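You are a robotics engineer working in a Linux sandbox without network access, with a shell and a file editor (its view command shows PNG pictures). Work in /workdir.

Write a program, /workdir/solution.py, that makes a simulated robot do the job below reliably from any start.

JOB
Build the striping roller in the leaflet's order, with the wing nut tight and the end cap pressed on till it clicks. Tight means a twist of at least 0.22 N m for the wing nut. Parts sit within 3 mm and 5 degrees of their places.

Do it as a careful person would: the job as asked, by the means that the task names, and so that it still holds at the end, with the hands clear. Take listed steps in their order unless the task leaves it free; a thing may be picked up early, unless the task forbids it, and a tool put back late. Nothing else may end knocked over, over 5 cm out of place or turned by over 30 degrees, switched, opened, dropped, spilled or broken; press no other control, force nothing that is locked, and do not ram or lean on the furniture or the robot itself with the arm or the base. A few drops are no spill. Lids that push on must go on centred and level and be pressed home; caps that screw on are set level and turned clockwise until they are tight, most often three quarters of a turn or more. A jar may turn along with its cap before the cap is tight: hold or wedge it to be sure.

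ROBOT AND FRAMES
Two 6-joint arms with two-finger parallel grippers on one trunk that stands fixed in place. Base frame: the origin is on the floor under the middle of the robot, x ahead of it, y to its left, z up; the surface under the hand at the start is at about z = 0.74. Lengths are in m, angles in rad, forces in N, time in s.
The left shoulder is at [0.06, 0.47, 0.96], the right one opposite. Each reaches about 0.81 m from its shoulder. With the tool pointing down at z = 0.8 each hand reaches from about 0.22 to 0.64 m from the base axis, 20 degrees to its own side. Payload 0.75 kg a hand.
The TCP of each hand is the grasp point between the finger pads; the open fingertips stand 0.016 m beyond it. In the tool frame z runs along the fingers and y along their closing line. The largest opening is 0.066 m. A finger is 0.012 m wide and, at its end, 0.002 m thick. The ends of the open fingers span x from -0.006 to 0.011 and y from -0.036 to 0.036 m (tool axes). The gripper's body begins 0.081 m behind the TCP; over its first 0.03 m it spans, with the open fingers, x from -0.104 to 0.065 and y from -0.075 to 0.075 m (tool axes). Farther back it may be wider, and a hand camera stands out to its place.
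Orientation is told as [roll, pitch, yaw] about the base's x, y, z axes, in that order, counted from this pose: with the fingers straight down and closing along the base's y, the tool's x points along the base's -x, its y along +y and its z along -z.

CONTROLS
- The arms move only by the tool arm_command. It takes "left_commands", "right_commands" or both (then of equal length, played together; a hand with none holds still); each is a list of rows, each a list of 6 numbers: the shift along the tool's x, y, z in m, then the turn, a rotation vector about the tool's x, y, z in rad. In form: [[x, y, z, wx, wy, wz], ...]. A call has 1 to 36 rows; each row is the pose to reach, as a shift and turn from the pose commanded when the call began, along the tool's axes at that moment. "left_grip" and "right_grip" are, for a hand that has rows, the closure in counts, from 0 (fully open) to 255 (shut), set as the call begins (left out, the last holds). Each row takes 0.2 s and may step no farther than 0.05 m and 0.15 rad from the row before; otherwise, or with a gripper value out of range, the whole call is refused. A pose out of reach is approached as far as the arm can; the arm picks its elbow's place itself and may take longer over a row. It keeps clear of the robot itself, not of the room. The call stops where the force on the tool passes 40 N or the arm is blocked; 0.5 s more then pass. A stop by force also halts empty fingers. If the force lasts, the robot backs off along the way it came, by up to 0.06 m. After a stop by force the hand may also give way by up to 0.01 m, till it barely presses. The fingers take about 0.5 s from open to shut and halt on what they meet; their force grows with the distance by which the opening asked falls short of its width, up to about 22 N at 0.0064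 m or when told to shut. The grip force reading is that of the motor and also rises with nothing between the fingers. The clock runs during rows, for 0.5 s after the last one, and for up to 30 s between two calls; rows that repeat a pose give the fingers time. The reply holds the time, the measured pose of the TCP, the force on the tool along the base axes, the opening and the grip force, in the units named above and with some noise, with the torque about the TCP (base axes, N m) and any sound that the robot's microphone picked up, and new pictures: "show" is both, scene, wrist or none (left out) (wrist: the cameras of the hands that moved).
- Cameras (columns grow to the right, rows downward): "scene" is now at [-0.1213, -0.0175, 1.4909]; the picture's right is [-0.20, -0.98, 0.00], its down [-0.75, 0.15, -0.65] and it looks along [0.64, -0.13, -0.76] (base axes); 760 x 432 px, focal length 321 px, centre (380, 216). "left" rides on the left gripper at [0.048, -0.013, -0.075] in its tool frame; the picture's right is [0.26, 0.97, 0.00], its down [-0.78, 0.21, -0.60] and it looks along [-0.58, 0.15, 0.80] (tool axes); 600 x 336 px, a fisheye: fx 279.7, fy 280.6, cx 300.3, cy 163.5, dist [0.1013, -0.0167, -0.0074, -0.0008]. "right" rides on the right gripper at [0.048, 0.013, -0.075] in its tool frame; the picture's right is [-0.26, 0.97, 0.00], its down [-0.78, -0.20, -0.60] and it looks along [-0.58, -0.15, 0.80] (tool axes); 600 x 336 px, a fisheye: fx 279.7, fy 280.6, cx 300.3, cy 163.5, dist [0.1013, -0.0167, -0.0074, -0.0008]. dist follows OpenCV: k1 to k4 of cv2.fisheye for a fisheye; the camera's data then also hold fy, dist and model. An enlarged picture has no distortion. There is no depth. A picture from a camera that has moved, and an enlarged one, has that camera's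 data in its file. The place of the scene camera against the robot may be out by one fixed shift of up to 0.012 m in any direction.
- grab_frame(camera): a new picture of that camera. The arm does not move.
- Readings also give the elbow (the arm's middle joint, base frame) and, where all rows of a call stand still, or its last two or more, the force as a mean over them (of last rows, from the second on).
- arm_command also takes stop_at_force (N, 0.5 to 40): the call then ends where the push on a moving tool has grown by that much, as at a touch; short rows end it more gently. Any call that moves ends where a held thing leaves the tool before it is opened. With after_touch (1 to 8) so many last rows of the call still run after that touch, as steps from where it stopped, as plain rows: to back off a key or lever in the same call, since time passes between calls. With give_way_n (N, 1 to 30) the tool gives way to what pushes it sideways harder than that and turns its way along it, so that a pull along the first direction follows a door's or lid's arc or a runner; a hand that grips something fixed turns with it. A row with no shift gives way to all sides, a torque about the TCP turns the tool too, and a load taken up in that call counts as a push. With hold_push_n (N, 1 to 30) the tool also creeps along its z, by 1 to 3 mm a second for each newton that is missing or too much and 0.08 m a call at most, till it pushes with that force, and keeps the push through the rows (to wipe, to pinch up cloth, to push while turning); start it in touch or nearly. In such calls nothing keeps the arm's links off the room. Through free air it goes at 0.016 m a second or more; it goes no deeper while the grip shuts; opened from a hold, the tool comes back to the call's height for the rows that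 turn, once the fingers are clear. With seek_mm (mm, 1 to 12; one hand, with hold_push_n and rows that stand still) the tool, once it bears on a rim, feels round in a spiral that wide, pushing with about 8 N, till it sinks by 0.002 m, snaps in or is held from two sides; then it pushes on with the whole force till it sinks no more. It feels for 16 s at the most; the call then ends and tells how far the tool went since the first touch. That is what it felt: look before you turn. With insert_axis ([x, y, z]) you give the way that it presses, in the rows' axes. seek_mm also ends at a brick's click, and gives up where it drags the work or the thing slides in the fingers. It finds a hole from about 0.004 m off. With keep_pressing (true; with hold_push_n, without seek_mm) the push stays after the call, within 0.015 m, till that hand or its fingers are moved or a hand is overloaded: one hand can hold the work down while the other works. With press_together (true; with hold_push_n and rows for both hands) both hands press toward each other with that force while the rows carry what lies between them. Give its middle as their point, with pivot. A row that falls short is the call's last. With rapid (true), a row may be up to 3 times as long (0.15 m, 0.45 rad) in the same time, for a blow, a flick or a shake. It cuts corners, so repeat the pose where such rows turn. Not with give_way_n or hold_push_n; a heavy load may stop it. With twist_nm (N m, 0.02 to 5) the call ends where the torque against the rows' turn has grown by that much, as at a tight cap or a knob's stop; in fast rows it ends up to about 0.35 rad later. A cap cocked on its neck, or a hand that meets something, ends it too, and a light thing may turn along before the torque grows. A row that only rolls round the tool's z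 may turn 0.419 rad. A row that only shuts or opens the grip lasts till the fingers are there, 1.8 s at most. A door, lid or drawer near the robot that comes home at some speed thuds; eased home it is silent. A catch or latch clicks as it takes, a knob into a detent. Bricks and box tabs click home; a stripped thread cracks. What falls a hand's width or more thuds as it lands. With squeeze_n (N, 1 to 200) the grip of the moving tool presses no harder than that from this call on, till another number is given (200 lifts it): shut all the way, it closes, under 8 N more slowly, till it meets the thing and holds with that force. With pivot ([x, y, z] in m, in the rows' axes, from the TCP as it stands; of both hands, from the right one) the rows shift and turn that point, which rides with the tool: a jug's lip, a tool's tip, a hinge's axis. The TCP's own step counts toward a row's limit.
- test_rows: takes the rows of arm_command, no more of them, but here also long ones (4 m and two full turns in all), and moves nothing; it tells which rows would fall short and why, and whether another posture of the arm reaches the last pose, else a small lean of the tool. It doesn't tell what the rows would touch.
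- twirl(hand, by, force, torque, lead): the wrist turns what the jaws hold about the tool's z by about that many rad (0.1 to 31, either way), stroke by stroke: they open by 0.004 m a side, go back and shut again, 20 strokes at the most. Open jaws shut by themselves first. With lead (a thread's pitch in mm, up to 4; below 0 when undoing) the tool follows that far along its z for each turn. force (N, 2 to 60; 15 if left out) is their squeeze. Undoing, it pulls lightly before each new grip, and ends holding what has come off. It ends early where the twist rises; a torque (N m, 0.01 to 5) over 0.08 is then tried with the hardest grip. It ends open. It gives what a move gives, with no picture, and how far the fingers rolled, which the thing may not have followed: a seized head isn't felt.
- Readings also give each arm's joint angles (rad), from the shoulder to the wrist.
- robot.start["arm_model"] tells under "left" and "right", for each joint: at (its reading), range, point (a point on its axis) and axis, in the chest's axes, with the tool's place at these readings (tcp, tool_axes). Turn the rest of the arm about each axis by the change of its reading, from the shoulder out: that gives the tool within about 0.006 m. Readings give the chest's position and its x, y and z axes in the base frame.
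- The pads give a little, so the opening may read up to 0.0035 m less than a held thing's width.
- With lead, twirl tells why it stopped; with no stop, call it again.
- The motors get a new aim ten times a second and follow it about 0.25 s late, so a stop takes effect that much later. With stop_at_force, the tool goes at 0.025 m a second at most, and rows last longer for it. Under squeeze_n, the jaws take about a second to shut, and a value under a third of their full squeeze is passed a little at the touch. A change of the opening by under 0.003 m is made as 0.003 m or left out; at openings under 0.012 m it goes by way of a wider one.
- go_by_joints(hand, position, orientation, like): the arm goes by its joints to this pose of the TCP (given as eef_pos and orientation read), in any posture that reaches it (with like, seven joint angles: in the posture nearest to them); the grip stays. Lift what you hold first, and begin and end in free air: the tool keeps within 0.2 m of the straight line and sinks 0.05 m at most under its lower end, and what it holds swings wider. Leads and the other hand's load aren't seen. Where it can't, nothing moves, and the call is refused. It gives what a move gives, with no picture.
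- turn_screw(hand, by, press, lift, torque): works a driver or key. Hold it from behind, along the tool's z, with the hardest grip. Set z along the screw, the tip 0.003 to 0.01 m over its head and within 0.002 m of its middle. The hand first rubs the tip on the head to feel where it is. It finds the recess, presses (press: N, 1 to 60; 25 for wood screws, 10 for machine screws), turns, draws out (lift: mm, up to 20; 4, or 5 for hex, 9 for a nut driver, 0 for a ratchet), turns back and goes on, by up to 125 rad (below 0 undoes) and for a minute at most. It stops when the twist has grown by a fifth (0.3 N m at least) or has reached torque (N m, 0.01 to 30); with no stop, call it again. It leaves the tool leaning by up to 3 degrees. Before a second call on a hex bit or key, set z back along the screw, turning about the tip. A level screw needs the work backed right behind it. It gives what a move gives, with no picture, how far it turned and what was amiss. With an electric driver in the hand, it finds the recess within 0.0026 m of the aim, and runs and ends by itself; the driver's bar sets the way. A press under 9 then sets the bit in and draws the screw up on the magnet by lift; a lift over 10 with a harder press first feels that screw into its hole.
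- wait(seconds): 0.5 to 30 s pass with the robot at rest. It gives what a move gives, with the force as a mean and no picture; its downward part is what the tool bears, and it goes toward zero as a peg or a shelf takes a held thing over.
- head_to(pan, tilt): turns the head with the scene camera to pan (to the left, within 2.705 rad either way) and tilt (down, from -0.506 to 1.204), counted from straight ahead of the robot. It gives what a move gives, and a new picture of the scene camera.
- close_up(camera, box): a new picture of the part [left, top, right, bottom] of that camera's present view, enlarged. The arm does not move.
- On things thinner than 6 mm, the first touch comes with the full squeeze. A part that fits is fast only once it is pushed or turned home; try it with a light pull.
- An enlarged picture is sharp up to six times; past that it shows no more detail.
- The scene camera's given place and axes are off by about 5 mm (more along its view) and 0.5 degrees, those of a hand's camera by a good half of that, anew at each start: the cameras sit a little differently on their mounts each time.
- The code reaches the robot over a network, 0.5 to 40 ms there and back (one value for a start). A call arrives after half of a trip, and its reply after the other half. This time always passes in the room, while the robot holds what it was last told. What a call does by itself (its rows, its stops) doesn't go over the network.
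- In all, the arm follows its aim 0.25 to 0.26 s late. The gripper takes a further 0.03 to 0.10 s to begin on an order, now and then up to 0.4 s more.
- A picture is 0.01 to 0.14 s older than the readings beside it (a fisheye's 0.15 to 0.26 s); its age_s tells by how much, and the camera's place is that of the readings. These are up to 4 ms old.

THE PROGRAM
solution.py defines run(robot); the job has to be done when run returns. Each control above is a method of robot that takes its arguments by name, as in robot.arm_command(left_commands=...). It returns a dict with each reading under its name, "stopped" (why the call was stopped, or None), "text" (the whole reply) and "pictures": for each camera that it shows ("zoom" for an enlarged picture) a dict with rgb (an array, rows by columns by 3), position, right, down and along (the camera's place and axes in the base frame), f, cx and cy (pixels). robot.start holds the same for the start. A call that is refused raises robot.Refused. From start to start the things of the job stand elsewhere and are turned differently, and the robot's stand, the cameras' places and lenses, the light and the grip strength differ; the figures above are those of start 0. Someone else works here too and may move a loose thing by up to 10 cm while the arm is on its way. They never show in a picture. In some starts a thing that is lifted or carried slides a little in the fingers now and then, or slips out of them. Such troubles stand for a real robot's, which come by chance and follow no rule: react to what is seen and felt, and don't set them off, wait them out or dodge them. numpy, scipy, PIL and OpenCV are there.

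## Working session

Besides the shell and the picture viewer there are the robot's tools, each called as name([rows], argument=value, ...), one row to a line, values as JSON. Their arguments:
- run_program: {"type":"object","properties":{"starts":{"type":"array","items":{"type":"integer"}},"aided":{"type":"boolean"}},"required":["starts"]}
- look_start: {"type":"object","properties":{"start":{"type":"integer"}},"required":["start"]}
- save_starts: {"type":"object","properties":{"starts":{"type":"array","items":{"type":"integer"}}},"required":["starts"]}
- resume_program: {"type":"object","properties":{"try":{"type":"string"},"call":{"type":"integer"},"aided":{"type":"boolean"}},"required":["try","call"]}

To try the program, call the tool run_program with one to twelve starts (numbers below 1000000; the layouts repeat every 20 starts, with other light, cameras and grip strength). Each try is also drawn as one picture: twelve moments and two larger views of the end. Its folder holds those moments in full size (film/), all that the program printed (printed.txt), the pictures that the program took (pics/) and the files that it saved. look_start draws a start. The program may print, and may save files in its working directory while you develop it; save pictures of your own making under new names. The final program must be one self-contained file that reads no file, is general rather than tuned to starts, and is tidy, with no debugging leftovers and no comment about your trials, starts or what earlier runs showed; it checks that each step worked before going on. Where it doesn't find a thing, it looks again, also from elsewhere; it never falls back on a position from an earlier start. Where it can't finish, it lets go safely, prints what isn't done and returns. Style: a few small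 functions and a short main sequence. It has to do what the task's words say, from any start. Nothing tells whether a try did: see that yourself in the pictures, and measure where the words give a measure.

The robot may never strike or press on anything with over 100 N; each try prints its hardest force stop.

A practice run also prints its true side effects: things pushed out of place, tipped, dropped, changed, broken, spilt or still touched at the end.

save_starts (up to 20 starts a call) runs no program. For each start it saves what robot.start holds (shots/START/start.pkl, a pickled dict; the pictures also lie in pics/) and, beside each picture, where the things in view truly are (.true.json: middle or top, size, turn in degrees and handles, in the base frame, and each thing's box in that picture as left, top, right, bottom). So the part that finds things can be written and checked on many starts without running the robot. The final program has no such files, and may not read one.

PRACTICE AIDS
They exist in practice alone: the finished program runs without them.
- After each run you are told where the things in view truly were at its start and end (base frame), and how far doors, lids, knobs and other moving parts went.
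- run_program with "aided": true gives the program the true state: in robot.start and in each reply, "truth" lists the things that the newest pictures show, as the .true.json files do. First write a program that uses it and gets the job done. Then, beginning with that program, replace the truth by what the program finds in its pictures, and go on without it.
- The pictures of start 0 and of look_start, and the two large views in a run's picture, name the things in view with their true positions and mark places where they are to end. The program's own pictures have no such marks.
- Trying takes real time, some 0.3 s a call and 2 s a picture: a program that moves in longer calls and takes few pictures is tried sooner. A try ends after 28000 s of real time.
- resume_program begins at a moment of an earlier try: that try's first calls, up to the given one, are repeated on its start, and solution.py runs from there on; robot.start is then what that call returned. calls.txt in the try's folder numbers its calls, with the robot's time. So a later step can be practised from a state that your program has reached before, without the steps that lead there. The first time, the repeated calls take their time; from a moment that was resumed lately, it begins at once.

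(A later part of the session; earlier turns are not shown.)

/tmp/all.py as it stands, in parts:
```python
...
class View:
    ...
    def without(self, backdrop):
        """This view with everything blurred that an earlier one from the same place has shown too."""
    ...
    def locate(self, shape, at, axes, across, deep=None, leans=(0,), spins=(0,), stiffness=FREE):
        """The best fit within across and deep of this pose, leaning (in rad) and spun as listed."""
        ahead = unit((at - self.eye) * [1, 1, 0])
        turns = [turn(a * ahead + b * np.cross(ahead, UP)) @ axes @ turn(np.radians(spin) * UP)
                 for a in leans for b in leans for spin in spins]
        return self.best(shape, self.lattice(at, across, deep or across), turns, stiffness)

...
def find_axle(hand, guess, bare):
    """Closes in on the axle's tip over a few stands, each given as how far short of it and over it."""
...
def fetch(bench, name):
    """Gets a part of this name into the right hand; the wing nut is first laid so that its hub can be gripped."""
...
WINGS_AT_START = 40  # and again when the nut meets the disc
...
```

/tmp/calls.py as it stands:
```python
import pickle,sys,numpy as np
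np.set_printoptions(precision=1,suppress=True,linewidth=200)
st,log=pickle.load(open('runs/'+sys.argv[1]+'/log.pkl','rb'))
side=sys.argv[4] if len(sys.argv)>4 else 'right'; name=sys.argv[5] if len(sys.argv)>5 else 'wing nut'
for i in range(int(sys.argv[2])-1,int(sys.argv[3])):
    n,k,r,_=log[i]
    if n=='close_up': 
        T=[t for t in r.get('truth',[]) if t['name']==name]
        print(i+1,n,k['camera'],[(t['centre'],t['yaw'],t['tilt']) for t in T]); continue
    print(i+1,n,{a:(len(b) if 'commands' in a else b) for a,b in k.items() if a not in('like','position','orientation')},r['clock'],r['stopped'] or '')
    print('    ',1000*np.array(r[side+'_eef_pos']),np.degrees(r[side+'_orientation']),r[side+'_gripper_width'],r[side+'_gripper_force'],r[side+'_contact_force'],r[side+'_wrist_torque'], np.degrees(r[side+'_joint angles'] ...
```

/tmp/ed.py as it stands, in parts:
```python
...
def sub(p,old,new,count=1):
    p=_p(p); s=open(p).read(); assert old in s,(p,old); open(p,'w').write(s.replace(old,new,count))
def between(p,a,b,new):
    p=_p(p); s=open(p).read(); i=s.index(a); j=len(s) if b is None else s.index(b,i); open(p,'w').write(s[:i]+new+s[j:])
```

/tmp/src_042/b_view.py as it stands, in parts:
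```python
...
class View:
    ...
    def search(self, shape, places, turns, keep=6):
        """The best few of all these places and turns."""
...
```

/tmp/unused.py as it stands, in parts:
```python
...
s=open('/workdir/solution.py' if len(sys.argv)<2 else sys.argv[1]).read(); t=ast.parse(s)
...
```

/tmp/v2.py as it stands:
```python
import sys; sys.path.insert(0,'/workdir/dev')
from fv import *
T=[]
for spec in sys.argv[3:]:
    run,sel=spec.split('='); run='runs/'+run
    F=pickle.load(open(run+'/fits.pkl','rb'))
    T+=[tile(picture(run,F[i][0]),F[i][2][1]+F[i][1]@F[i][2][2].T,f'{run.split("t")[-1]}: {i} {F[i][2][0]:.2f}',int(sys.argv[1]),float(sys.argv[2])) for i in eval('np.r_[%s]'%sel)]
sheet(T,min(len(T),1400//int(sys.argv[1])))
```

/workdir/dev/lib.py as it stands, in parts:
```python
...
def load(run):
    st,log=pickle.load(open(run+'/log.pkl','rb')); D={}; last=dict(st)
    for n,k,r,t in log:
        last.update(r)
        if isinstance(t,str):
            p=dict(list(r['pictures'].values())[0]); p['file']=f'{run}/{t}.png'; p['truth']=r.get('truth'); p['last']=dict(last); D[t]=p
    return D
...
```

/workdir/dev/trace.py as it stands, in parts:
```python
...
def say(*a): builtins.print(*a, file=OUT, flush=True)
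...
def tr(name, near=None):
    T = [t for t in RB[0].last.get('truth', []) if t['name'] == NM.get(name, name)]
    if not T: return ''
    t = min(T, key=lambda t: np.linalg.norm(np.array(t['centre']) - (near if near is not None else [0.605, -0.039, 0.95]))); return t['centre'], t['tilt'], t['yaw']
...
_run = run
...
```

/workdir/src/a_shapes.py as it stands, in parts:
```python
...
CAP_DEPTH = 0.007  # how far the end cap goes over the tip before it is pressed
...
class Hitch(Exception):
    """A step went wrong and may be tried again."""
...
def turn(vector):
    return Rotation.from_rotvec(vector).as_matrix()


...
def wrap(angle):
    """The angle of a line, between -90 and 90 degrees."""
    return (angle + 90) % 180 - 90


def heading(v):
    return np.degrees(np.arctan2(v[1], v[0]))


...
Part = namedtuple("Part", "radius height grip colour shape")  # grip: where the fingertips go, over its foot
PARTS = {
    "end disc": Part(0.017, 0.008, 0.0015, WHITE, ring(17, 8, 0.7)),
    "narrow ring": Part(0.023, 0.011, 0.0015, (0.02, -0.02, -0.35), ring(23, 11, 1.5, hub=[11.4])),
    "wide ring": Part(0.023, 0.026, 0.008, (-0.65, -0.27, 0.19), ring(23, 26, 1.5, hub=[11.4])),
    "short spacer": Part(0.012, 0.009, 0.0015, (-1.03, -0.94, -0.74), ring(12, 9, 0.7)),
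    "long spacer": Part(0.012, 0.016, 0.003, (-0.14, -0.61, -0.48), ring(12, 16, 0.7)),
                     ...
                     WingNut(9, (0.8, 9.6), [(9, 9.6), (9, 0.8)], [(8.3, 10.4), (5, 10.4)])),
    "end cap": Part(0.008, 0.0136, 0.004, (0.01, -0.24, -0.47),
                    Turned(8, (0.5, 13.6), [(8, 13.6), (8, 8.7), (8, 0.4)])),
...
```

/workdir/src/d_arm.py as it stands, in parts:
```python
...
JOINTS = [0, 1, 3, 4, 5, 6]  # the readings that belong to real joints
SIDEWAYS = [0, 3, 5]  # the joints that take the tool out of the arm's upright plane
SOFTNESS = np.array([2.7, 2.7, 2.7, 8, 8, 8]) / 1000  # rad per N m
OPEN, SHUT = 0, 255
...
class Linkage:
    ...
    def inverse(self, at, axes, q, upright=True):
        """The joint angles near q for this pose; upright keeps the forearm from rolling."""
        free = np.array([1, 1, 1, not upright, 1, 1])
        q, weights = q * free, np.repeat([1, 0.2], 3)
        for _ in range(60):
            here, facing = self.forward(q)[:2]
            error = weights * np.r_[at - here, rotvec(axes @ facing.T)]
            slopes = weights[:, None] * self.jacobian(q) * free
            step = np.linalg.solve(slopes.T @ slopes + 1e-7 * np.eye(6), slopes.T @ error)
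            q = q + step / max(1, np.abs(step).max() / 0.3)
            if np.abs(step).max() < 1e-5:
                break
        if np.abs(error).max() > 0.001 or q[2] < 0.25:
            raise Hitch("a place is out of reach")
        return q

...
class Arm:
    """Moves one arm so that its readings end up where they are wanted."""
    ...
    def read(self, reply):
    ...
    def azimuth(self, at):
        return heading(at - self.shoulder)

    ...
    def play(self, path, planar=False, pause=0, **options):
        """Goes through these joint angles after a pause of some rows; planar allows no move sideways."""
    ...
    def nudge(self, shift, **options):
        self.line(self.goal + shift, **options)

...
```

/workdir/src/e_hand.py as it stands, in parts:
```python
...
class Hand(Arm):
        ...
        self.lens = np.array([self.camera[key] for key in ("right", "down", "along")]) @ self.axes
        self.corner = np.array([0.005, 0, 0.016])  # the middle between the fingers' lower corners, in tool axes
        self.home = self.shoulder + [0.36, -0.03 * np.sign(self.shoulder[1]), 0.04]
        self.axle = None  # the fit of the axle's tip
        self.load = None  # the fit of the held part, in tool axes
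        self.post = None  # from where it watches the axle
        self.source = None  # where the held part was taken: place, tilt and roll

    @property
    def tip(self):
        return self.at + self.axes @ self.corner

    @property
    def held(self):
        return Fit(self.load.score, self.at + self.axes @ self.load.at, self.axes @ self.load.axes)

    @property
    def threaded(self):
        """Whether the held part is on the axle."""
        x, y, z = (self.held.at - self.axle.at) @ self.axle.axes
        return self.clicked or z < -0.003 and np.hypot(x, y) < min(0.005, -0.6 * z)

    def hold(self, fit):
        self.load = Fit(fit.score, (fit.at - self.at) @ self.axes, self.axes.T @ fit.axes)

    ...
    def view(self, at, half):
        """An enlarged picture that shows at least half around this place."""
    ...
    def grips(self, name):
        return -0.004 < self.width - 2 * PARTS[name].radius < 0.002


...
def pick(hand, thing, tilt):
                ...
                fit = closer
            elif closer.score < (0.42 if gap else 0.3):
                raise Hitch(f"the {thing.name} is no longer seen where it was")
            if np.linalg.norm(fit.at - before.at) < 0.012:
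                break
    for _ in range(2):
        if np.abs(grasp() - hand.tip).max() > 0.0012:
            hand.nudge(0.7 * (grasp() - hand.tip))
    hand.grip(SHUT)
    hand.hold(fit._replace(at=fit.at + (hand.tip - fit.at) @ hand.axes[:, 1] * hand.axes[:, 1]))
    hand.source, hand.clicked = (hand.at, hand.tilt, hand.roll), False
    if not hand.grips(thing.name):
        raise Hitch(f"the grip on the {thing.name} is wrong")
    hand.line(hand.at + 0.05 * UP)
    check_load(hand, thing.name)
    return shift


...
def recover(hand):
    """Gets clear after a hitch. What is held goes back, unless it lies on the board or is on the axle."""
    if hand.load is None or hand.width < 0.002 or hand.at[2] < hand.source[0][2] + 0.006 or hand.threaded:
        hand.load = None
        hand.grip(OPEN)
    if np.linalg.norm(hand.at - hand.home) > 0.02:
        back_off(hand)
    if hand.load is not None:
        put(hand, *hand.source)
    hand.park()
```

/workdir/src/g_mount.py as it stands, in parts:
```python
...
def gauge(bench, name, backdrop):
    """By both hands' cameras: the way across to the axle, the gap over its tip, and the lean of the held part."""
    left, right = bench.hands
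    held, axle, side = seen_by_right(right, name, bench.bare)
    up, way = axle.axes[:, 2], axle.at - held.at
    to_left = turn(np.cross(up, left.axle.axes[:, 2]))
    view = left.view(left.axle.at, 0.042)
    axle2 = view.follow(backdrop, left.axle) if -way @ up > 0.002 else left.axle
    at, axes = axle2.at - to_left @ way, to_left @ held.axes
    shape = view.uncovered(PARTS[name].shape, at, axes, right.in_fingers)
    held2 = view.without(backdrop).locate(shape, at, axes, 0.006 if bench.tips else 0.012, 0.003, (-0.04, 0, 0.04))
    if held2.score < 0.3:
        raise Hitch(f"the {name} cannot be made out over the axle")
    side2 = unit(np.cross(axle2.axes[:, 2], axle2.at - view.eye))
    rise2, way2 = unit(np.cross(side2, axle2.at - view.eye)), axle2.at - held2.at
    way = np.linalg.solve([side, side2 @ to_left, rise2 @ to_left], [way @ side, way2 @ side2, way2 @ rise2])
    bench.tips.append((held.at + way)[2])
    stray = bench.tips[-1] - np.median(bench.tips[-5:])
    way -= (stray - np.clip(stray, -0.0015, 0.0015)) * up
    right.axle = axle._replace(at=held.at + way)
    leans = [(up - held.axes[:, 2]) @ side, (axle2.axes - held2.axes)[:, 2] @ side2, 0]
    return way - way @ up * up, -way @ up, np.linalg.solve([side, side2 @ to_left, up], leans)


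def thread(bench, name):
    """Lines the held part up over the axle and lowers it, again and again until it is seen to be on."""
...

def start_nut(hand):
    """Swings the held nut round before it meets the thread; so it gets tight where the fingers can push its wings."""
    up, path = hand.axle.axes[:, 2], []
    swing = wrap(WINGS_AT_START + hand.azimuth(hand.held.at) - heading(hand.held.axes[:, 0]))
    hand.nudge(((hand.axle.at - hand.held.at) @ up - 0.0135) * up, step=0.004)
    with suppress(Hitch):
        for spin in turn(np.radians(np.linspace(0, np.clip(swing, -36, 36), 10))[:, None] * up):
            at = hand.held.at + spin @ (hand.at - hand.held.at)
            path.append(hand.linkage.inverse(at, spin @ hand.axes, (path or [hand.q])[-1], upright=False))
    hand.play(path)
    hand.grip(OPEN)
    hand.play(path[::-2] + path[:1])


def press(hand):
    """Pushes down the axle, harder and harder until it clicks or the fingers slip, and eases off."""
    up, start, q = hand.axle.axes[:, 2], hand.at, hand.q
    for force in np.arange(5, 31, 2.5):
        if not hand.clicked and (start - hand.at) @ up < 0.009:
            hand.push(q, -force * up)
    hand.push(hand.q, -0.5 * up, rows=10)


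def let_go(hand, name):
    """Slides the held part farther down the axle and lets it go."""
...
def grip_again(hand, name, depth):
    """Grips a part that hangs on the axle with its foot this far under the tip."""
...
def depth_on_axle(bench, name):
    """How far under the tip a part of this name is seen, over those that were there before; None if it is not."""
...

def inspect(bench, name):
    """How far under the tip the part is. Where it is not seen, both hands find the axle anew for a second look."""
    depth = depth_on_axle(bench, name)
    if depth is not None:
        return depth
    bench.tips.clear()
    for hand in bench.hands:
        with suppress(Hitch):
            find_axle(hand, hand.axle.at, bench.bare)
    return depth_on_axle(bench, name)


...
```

```bash
cd /workdir; python3 - <<'E'
import pickle,glob,re,numpy as np
np.set_printoptions(precision=1,suppress=True,linewidth=200)
for f in sorted(glob.glob('/workdir/runs/04[12]_start*/log.txt')):
    st,log=pickle.load(open(f.replace('.txt','.pkl'),'rb')); L=open(f).read().split('\n')
    for j,l in enumerate(L):
        m=re.match(r'\s+#(\d+) t\d+ start_nut',l)
        if m:
            n=int(m[1]); R=[log[i-1][2] for i in (n-3,n-2,n-1)]
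            T=[t for t in log[n-5][2].get('truth',[]) if t['name']=='wing nut']
            S=[x for x in L[j:] if 'see_nut' in x and 'HITCH' not in x][:6]
            w=re.search(r'wings (-?\d+)',S[0])[1] if S else None
            dz=[float(re.search(r'\] \[[-\d.]+, [-\d.]+, ([-\d.]+)\] tip',x)[1]) for x in S]
            K=[x for x in L[j:] if 'stroke' in x and 'True' in x]
            print(f.split('/')[-2],'depth %.1f'%(927-(T[0]['centre'][2]*1000-8.7)) if T else '','z',np.array([1000*r['right_eef_pos'][2] for r in R])-1000*R[0]['right_eef_pos'][2],'tilt %.0f'%-np.degrees(R[0]['right_orientation'][1]),'swing %.0f'%np.degrees(R[1]['right_orientation'][2]-R[0]['right_orientation'][2]),'elbow',np.degrees([r['right_joint angles'][3] for r in R[:2]]),'wings',w,'dz',dz[2:],'| final',[re.sub(r'np.float64','',x.split('True')[1])[:18] for x in K][-2:])
E
awk '/choose/{f=1} f' runs/043_start59/log.txt | cut -c1-220 | head -34
```

```text
041_start30 depth 9.7 z [ 0.  -3.3 -2.3] tilt 47 swing 30 elbow [59.2 41.5] wings 40 dz [-0.7, -2.7, -1.3, -0.6] | final [' ((-38.0), (0.2107', ' ((-17.0), (0.4027']
041_start31 depth 8.7 z [ 0.  -0.3 -0.3] tilt 44 swing 17 elbow [54.6 49.3] wings 39 dz [0.8, 3.6, -0.2, 0.3] | final [' ((-38.0), (0.1399', ' ((-38.0), (0.4232']
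041_start32 depth 8.7 z [ 0.  -0.2 -0.3] tilt 43 swing 18 elbow [52.4 46.3] wings 40 dz [8.2, -2.1, 0.5, -0.7] | final [' ((-38.0), (0.1610', ' ((-24.0), (0.4290']
041_start35 depth 8.7 z [ 0.  -1.1 -0.9] tilt 44 swing 31 elbow [55.  35.1] wings 40 dz [-1.7, -0.7, -0.7, 0.7] | final [' ((-38.0), (0.1741', ' ((-31.0), (0.3995']
041_start36 depth 5.7 z [ 0.  -0.7 -0.3] tilt 41 swing 20 elbow [49.7 45.5] wings 38 dz [0.3, 10.5, -0.8, 1.7] | final [' ((-38.0), (0.1972', ' ((-31.0), (0.4513']
041_start37 depth 7.7 z [0.  2.  1.1] tilt 42 swing 32 elbow [52.8 39.3] wings 54 dz [2.4, 7.3, -0.2, -0.0] | final [' ((-38.0), (0.2036', ' ((-24.0), (0.4301']
041_start38 depth 10.7 z [ 0.  -1.5 -1.5] tilt 44 swing 19 elbow [55.2 50.3] wings 39 dz [1.8, 7.2, -0.1, 0.0] | final [' ((-38.0), (0.1920', ' ((-38.0), (0.4471']
041_start39 depth 4.7 z [ 0.  -1.4 -0.2] tilt 42 swing 16 elbow [49.1 41.8] wings 41 dz [9.0, -8.4, -0.8, -0.5] | final [' ((-38.0), (0.1945', ' ((-31.0), (0.3963']
041_start40 depth 7.7 z [ 0.  -0.3 -1.1] tilt 44 swing 36 elbow [56.1 42.6] wings 38 dz [-7.2, 11.8, -0.8, -0.1] | final [' ((-38.0), (0.1440', ' ((-31.0), (0.4164']
041_start44 depth 13.7 z [ 0.  -1.8  0.2] tilt 42 swing 12 elbow [51.7 45.8] wings 41 dz [4.3, 3.8, 2.0, 6.5] | final []
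042_start33 depth 4.7 z [ 0.  -2.9 -2.8] tilt 45 swing 35 elbow [57.9 40.6] wings 12 dz [-2.6, -1.7, 2.8, 1.0] | final [' ((-38.0), (0.1868', ' ((-38.0), (0.3340']
042_start34 depth 8.7 z [ 0.  -1.4 -2. ] tilt 47 swing 36 elbow [59.4 39.1] wings 36 dz [-2.5, -1.0, -0.3, 0.6] | final [' ((-38.0), (0.2097', ' ((-31.0), (0.4998']
042_start41 depth 4.7 z [ 0.   0.9 -2.6] tilt 44 swing 36 elbow [57.6 44.5] wings 15 dz [-5.3, -2.5, 6.4, 1.6] | final [' ((-38.0), (0.1465', ' ((-38.0), (0.2890']
042_start42 depth 9.7 z [ 0.  -2.9 -2.6] tilt 41 swing 16 elbow [49.9 43.4] wings 40 dz [6.8, 1.9, -1.5, -0.4] | final [' ((-38.0), (0.2276', ' ((-24.0), (0.3845']
042_start43 depth 10.7 z [  0.   -0.9 -12.8] tilt 37 swing 22 elbow [41.2 14.2] wings None dz [] | final []
042_start44 depth 11.7 z [ 0.  -2.2 -1.1] tilt 42 swing 12 elbow [52.1 46.2] wings 41 dz [11.0, -14.0, -8.9, -3.6] | final [' ((-38.0), (0.2041', ' ((-31.0), (0.5454']
042_start45 depth 10.7 z [0.  0.5 0.3] tilt 45 swing 24 elbow [57.  49.8] wings 40 dz [1.4, -0.3, 1.2, 0.1] | final [' ((-38.0), (0.1105', ' ((-24.0), (0.5608']
042_start46 depth 9.7 z [ 0.  -2.5 -2.4] tilt 44 swing 36 elbow [56.3 38.5] wings 37 dz [-3.6, -1.6, 2.8, 2.0] | final [' ((-38.0), (0.1913', ' ((-24.0), (0.4787']
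042_start47 depth 7.7 z [ 0.  -1.3 -1.6] tilt 47 swing 28 elbow [58.9 47.9] wings 40 dz [2.3, 0.4, -1.8, -0.6] | final [' ((-38.0), (0.2305', ' ((-24.0), (0.4011']
042_start48 depth 9.7 z [ 0.   4.3 -0.9] tilt 44 swing 31 elbow [56.6 46.9] wings 44 dz [-4.8, -2.0, 9.2, 2.9] | final [' ((-38.0), (0.2232', ' ((-31.0), (0.5978']
042_start49 depth 9.7 z [ 0.  -1.  -0.7] tilt 45 swing 31 elbow [56.7 44.3] wings 41 dz [-2.9, -2.4, 3.4, 1.7] | final [' ((-38.0), (0.2036', ' ((-31.0), (0.4908']
042_start50 depth 6.7 z [ 0.  -2.4 -2.1] tilt 47 swing 26 elbow [58.9 45.7] wings 40 dz [-1.2, 0.2, -2.5, -1.4] | final [' ((-38.0), (0.2250', ' ((-24.0), (0.4296']
  #26 t44 choose f7 [] end cap right [0.4429 0.0654] 0.93 room 37.4 tilt 45 12
  #29 t50 first_look f7 [0.87] [-11.3, 19.3, -8.3] [-0.031   0.0406  0.9987]
  #40 t60 check_load f11 [0.74] 0.0144 [-1.5, 0.8, 1.9] ([0.432, 0.069, 0.81], 2, -135.0)
  #40 t60 pick f7  [0.79, 0.85, 0.87, 0.87, 0.88, 0.88, 0.74]
  #43 t65 check_load f12 [0.71] 0.0144 [-1.8, 0.4, 2.1] ([0.614, -0.036, 0.965], 3, -151.0)
  #45 t68 axle_in f13 [0.64] [-0.2, -0.1, -0.1]
  #48 t70 gauge f14 [0.7, 0.97, 0.63] e [3.0, -3.0] gap 16.3 lean [-6.1, 1.0] ([0.601, -0.038, 0.951], 3, -149.0)
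  #51 t72 gauge f17 [0.71, 0.96, 0.65] e [-4.0, 4.8] gap 11.5 lean [22.4, -1.9] ([0.606, -0.043, 0.941], 3, -149.0)
  #56 t80 recover f20 [] left
  #71 t100 put f20 [] [-2.5, 7.8, -0.9]
  #73 t106 recover f20 [] right
  #77 t111 axle_in f20 [0.69] [-2.9, -4.1, 1.2]
  #79 t113 axle_in f21 [0.74] [-1.8, -2.9, 1.4]
  #79 t113 depth_on_axle f20 [0.69, 0.74] 9.7 16.6 ([0.435, 0.074, 0.76], 0, -136.0)
  #83 t121 grip_again f22 [] 0.0068 [4.8, 3.6, -0.3]
  #84 t122 push f22 [] [ 0. -0. -5.] [ 0.5976 -0.0348  0.9343] 0.0068 [6.3, 4.1, 9.8]
  #85 t124 push f22 [] [ 0. -0. -7.] [ 0.5976 -0.0349  0.9342] 0.0068 [5.6, 4.9, 12.2]
  #86 t125 push f22 [] [  0.  -1. -10.] [ 0.5977 -0.0349  0.9342] 0.0068 [3.7, 2.6, 14.0]
  #87 t126 push f22 [] [  0.  -1. -12.] [ 0.5976 -0.0349  0.9343] 0.0068 [3.0, 3.4, 14.7]
  #88 t128 push f22 [] [  1.  -1. -15.] [ 0.5977 -0.035   0.9342] 0.0068 [-0.5, -0.4, 15.5]
  #89 t129 push f22 [] [  1.  -1. -17.] [ 0.5975 -0.035   0.9342] 0.0068 [-0.6, -1.6, 15.1]
  #90 t130 push f22 [] [  1.  -1. -20.] [ 0.5976 -0.0351  0.934 ] 0.0068 [3.3, 1.7, 19.3]
  #91 t132 push f22 [] [  1.  -1. -22.] [ 0.5967 -0.0354  0.9318] 0.0068 [7.1, 4.1, 21.6]
  #92 t133 push f22 [] [  1.  -1. -25.] [ 0.5962 -0.0359  0.93  ] 0.0068 [0.8, 0.3, 19.3]
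  #93 t134 push f22 [] [  1.  -2. -27.] [ 0.5942 -0.0384  0.9189] 0.0068 [-2.2, -2.3, 19.5]
  #94 t137 push f22 [] [ 0. -0. -0.] [ 0.5941 -0.0383  0.9188] 0.0068 [2.1, 1.0, 7.1]
  #94 t137 press f22 [] False ([0.435, 0.074, 0.76], 0, -136.0)
   after press ([0.435, 0.074, 0.76], 0, -136.0)
  #101 t144 axle_in f22 [0.67] [-3.4, -4.6, 0.9]
  #103 t146 axle_in f23 [0.73] [-2.3, -3.0, 0.4]
  #103 t146 depth_on_axle f22 [0.67, 0.73] None 16.6 ([0.435, 0.074, 0.76], 0, -136.0)
  #108 t153 find_axle f24 [0.68, 0.7] left [3.8, -2.3, -1.9] [-0.0436 -0.0422  0.9982]
  #118 t163 find_axle HITCH the axle was not found fits 26 [0.74]
  #122 t168 axle_in f27 [0.76] [-2.6, -3.4, 0.6]
```

```bash
cd /workdir; python3 /tmp/calls.py 043_start59 45 58 right | cut -c1-200; python3 /tmp/v2.py 340 2.2 043_start59=12:20; for s in 33 41; do awk '/POINT wing nut/{f=1} /start_nut/{f=0} f' runs/042_start$s/log.txt | grep -E "choose|check_load|put|HITCH" | cut -c1-170; echo; done; grep -h "gauge" runs/04[123]_start*/log.txt | grep -v HITCH | python3 -c "
import sys,re,numpy as np
L=np.array([[float(x) for x in re.search(r'lean \[([-\d.]+), ([-\d.]+)\]',l).groups()] for l in sys.stdin]); n=np.hypot(*L.T); print(len(n),np.percentile(n,[50,90,99]),np.sort(n)[-12:])"
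```

```text
45 close_up left [([0.488, 0.127, 0.76], -135.0, 0)]
46 arm_command {'right_commands': 5} 70.1 
     [596.1 -31.5 959.3] [ -6.2 -42.1  48.1] 0.0144 32.9 [13.6, 10.1, 0.1] [-0.04, 0.17, -0.02] [39.4 46.4  0.  46.8 -0.5 44.4 -6.2]
47 close_up right [([0.488, 0.127, 0.76], -135.0, 0)]
48 close_up left [([0.488, 0.127, 0.76], -135.0, 0)]
49 arm_command {'right_commands': 5} 71.8 
     [598.9 -35.1 949.8] [ -8.9 -47.7  50.7] 0.0144 32.9 [11.7, 9.2, -0.8] [-0.15, 0.16, -0.01] [39.  43.2  0.  57.4 -0.4 31.1 -7.5]
50 close_up right [([0.488, 0.127, 0.76], -135.0, 0)]
51 close_up left [([0.488, 0.127, 0.76], -135.0, 0)]
52 arm_command {'left_grip': 0, 'left_commands': 4} 73.5 
     [598.9 -35.2 950.2] [ -8.9 -47.7  50.7] 0.0144 34.0 [10.2, 9.2, -0.3] [-0.14, 0.08, 0.02] [39.  43.1  0.  57.5 -0.4 31.1 -7.5]
53 arm_command {'left_commands': 3} 74.6 
     [598.8 -35.1 950.7] [ -8.9 -47.7  50.7] 0.0144 33.3 [9.8, 8.3, -0.6] [-0.12, 0.1, -0.01] [39.  43.1  0.  57.5 -0.4 31.1 -7.5]
54 arm_command {'left_commands': 3} 75.7 
     [598.8 -35.2 951. ] [ -8.9 -47.8  50.6] 0.0144 33.0 [9.3, 7.9, -1.0] [-0.13, 0.09, 0.0] [39.  43.   0.  57.5 -0.4 31.1 -7.5]
55 go_by_joints {'hand': 'left'} 76.7 
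     [598.7 -35.2 951.3] [ -8.9 -47.8  50.6] 0.0144 33.1 [9.1, 7.1, -0.7] [-0.12, 0.08, 0.01] [39.  43.   0.  57.6 -0.4 31.1 -7.5]
56 arm_command {'left_commands': 12} 79.6 
     [598.8 -35.5 952. ] [ -8.9 -47.8  50.6] 0.0144 33.0 [7.8, 6.1, -0.9] [-0.13, 0.1, 0.0] [38.9 42.9  0.  57.6 -0.4 31.1 -7.5]
57 arm_command {'right_commands': 3} 80.7 
     [600.4 -34.2 981.7] [ -8.8 -47.5  50.6] 0.0144 32.7 [0.2, 0.2, -4.2] [0.1, -0.16, -0.01] [38.9 42.5  0.  52.3 -0.3 37.1 -7.7]
58 arm_command {'right_commands': 3} 81.9 
     [ 586.   -46.2 1007.4] [ -9.  -47.9  50.7] 0.0144 33.1 [10.7, 9.0, 0.9] [-0.13, 0.04, -0.02] [38.9 36.7  0.  58.1 -0.3 36.7 -7.7]
  #974 t1206 choose f289 [] wing nut left [0.4878 0.1331] 0.78 room 29.4 tilt 5 1
  #987 t1227 check_load f293 [0.64] 0.0172 [-0.3, -4.7, 3.6] ([0.489, 0.127, 0.812], 1, -135.0)
  #999 t1249 put f294 [] [5.6, 1.4, 0.4]
  #1002 t1256 choose f294 [] wing nut right [0.3746 0.0099] 0.69 room 69.6 tilt 45 1
  #1014 t1273 check_load f298 [0.71] 0.0169 [-0.1, 0.1, 0.7] ([0.378, 0.005, 0.81], 0, 64.0)
  #1017 t1278 check_load f299 [0.72] 0.0169 [-0.6, 0.1, 1.1] ([0.608, -0.034, 0.967], 1, 45.0)

  #1012 t1232 choose f312 [] wing nut left [0.4798 0.139 ] 0.75 room 26.6 tilt 5 1
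  #1025 t1252 check_load f316 [0.65] 0.0171 [-0.8, -5.5, 0.4] ([0.489, 0.125, 0.812], 10, -135.0)
  #1036 t1272 put f317 [] [10.3, -2.4, 7.7]
  #1039 t1279 choose f317 [] wing nut right [0.3746 0.0079] 0.67 room 72.0 tilt 45 1
  #1051 t1296 check_load f321 [0.67] 0.0168 [-0.4, 0.2, -0.2] ([0.383, -0.003, 0.812], 1, 63.0)
  #1054 t1300 check_load f322 [0.75] 0.0168 [-0.9, 0.5, 0.0] ([0.608, -0.039, 0.966], 2, 44.0)

1527 [0.8        2.00249844 3.77583557] [ 4.21070065  4.39658959  4.44072066  4.45533388  5.03587132  5.40832691
  5.800862    6.18142378  6.21691242  6.88839604 19.11570035 22.48043594]
```

View /tmp/sheet.png

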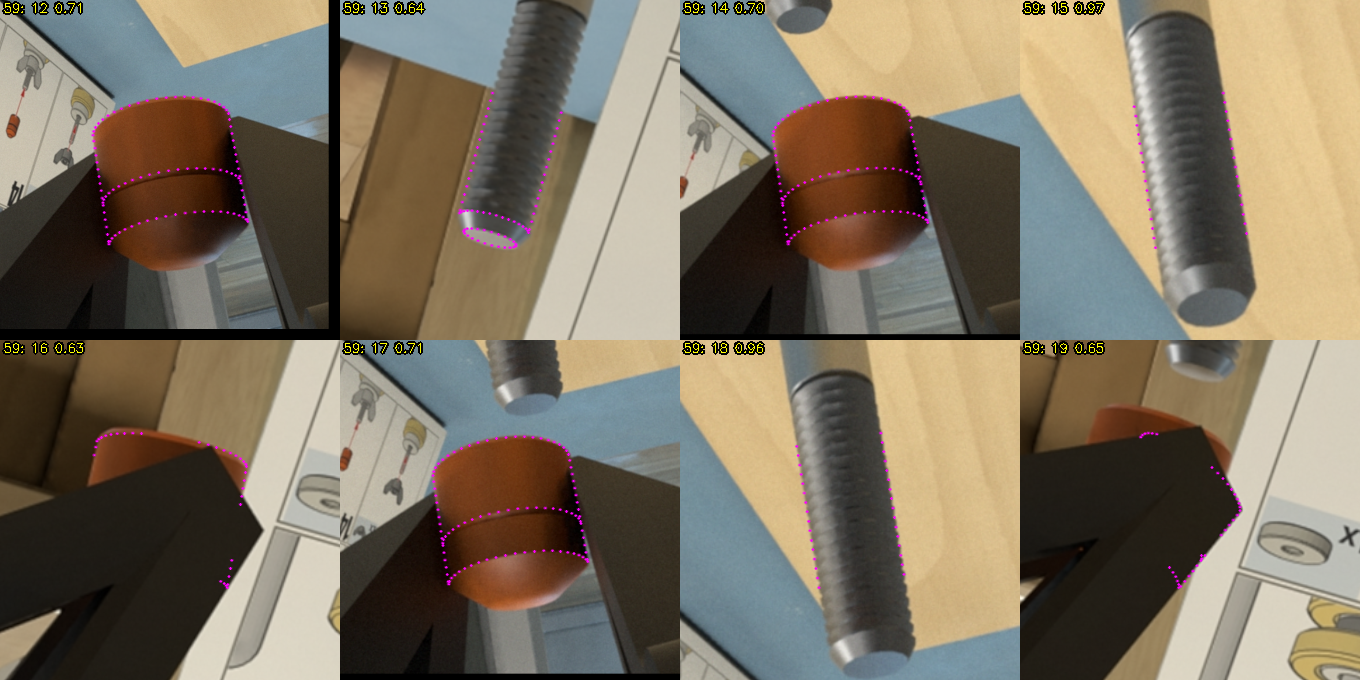

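```bash
cd /workdir; grep -n "gauge" runs/04[123]_start*/log.txt | grep -E "lean \[-?(1[0-9]|[5-9])\.|, -?(1[0-9]|[5-9])\.[0-9]\] \(" | cut -c1-200; PYTHONPATH=/tmp python3 - <<'E'
from ed import *
sub('a_shapes.py','Part(0.008, 0.0136, 0.004,','Part(0.008, 0.0136, 0.0055,')
sub('g_mount.py','''    held2 = view.without(backdrop).locate(shape, at, axes, 0.006 if bench.tips else 0.012, 0.003, (-0.04, 0, 0.04))
    if held2.score < 0.3:
''','''    held2 = view.without(backdrop).locate(shape, at, axes, 0.006 if bench.tips else 0.012, 0.003, (-0.04, 0, 0.04))
    if held2.score < 0.3 or held2.axes[:, 2] @ axes[:, 2] < 0.97:
''')
between('g_mount.py','def start_nut(','def press(','''def start_nut(hand):
    """Swings the held nut round before it meets the thread; so it gets tight where the fingers can push its wings."""
    up, path, hand.goal = hand.axle.axes[:, 2], [], hand.at
    for share in 1, 0.6, 0.6:
        short = 0.0135 - (hand.axle.at - hand.held.at) @ up
        if short > 0.0015:
            hand.nudge(-share * short * up, step=0.004)
    swing = wrap(WINGS_AT_START + hand.azimuth(hand.held.at) - heading(hand.held.axes[:, 0]))
    with suppress(Hitch):
        for spin in turn(np.radians(np.linspace(0, np.clip(swing, -36, 36), 10))[:, None] * up):
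            at = hand.held.at + spin @ (hand.at - hand.held.at)
            path.append(hand.linkage.inverse(at, spin @ hand.axes, (path or [hand.q])[-1], upright=False))
    path = [hand.q] + [q for q in path if q[ELBOW] > 0.55]  # a straighter arm strays from its readings
    hand.play(path)
    hand.grip(OPEN)
    hand.play(path[::-2] + path[:1])


''')
sub('d_arm.py','SIDEWAYS = [0, 3, 5]','ELBOW = 2\nSIDEWAYS = [0, 3, 5]')
sub('d_arm.py','or q[2] < 0.25:','or q[ELBOW] < 0.25:')
sub('g_mount.py','''    hand.grip(SHUT)
    hand.hold(hand.axle._replace''','''    hand.grip(SHUT)
    if not hand.grips(name):
        raise Hitch(f"the grip on the {name} is wrong")
    hand.hold(hand.axle._replace''')
between('g_mount.py','def inspect(',None,'''def find_axle_anew(bench):
    bench.tips.clear()
    for hand in bench.hands:
        with suppress(Hitch):
            find_axle(hand, hand.axle.at, bench.bare)


def inspect(bench, name):
    """How far under the tip the part is; where it is not seen, a second look follows."""
    depth = depth_on_axle(bench, name)
    if depth is not None:
        return depth
    find_axle_anew(bench)
    return depth_on_axle(bench, name)


def mount(bench, name):
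    """Puts one part on the axle, with new tries after a hitch, until it has slid down or, as the cap, clicked."""
    trouble, depth = f"the {name} did not get to its place", None
    enough = 0 if name == "wing nut" else min(0.05, 0.85 * bench.bare)
    for _ in range(8):
        at_axle = depth is not None
        try:
            if at_axle:
                grip_again(bench.right, name, CAP_DEPTH if name == "end cap" else depth)
            else:
                fetch(bench, name)
                at_axle = True
                thread(bench, name)
            let_go(bench.right, name)
        except Hitch as hitch:
            trouble, taken_back = hitch.args[0], at_axle and bench.right.carries
            for hand in bench.hands:
                recover(hand)
            if taken_back:
                at_axle = False
                find_axle_anew(bench)
        depth = inspect(bench, name) if at_axle else None
        if depth is not None and (bench.right.clicked if name == "end cap" else depth > enough):
            bench.bare -= PARTS[name].height
            return
    raise Hitch(trouble)


''')
sub('e_hand.py','''    def hold(self, fit):''','''    @property
    def carries(self):
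        """Whether it holds a part that neither lies on the board nor is on the axle."""
        loaded = self.load is not None and self.width > 0.002
        return loaded and self.at[2] > self.source[0][2] + 0.006 and not self.threaded

    def hold(self, fit):''')
sub('e_hand.py','''    """Gets clear after a hitch. What is held goes back, unless it lies on the board or is on the axle."""
    if hand.load is None or hand.width < 0.002 or hand.at[2] < hand.source[0][2] + 0.006 or hand.threaded:
''','''    """Gets clear after a hitch; what the hand carries goes back to where it lay."""
    if not hand.carries:
''')
E
cat > /tmp/var.py <<'E'

_press, _gauge, _grip = press, gauge, Arm.grip
DONE = set()
def press(hand):
    if VAR % 4 == 0 and 'press' not in DONE:
        DONE.add('press'); say('VARIANT weak press'); hand.nudge(-0.004 * hand.axle.axes[:, 2], step=0.004); return
    _press(hand)
def gauge(bench, name, backdrop):
    r = _gauge(bench, name, backdrop)
    k = len(bench.todo)
    if k == [1, 2, 3, 7, 0, 0][VAR // 4 % 6] and k not in DONE and r[1] < 0.006 and not bench.right.threaded:
        DONE.add(k); say('VARIANT forced hitch'); raise Hitch('VARIANT forced hitch')
    return r
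_start_nut = start_nut
def start_nut(hand):
    def grip(s, c):
        s.view(s.held.at, 0.03); say('   SWUNG', tr('wing nut'), np.degrees(s.q)); _grip(s, c)
    Arm.grip = grip
    try: _start_nut(hand)
    finally: Arm.grip = _grip
def main(rb):
    global VAR
    VAR = int(round(rb.start['right_eef_pos'][0] * 1e4))
    say('VARIANT', VAR % 4, VAR // 4 % 6); _run(rb)
E
cat src/*.py > /tmp/all.py; python3 /tmp/unused.py /tmp/all.py | grep -v "unused local"; sh build.sh dev/trace.py /tmp/var.py
```

```text
runs/041_start32/log.txt:62:  #287 t344 gauge f88 [0.38, 0.44, 0.69, 0.95, 0.76] e [0.4, 0.4] gap -3.4 lean [19.0, -2.1] ([0.603, -0.041, 0.928], 20, -165.0)
runs/041_start34/log.txt:724:  #1156 t1360 gauge f417 [0.81, 0.88, 0.74] e [-1.7, -0.3] gap -1.9 lean [5.8, 0.1] ([0.604, -0.037, 0.931], 6, 173.0)
runs/041_start34/log.txt:744:  #1179 t1383 gauge f426 [0.81, 0.9, 0.67] e [0.4, -0.2] gap -1.5 lean [5.4, -0.3] ([0.603, -0.039, 0.931], 5, 173.0)
runs/041_start36/log.txt:149:  #612 t753 gauge f203 [0.75, 0.9, 0.54] e [-0.4, 0.2] gap -2.1 lean [6.1, -1.2] ([0.603, -0.039, 0.931], 1, 174.0)
runs/041_start36/log.txt:152:  #632 t773 gauge f212 [0.74, 0.92, 0.54] e [2.5, 0.1] gap 0.9 lean [6.7, -1.6] ([0.603, -0.042, 0.933], 2, 174.0)
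runs/042_start33/log.txt:436:  #1246 t1717 gauge f497 [0.76, 0.74, 0.73] e [4.9, 0.9] gap 10.1 lean [-5.0, 0.6] ([0.603, -0.042, 0.945], 4, -154.0)
runs/043_start59/log.txt:14:  #48 t70 gauge f14 [0.7, 0.97, 0.63] e [3.0, -3.0] gap 16.3 lean [-6.1, 1.0] ([0.601, -0.038, 0.951], 3, -149.0)
unused ['run']
long []
```

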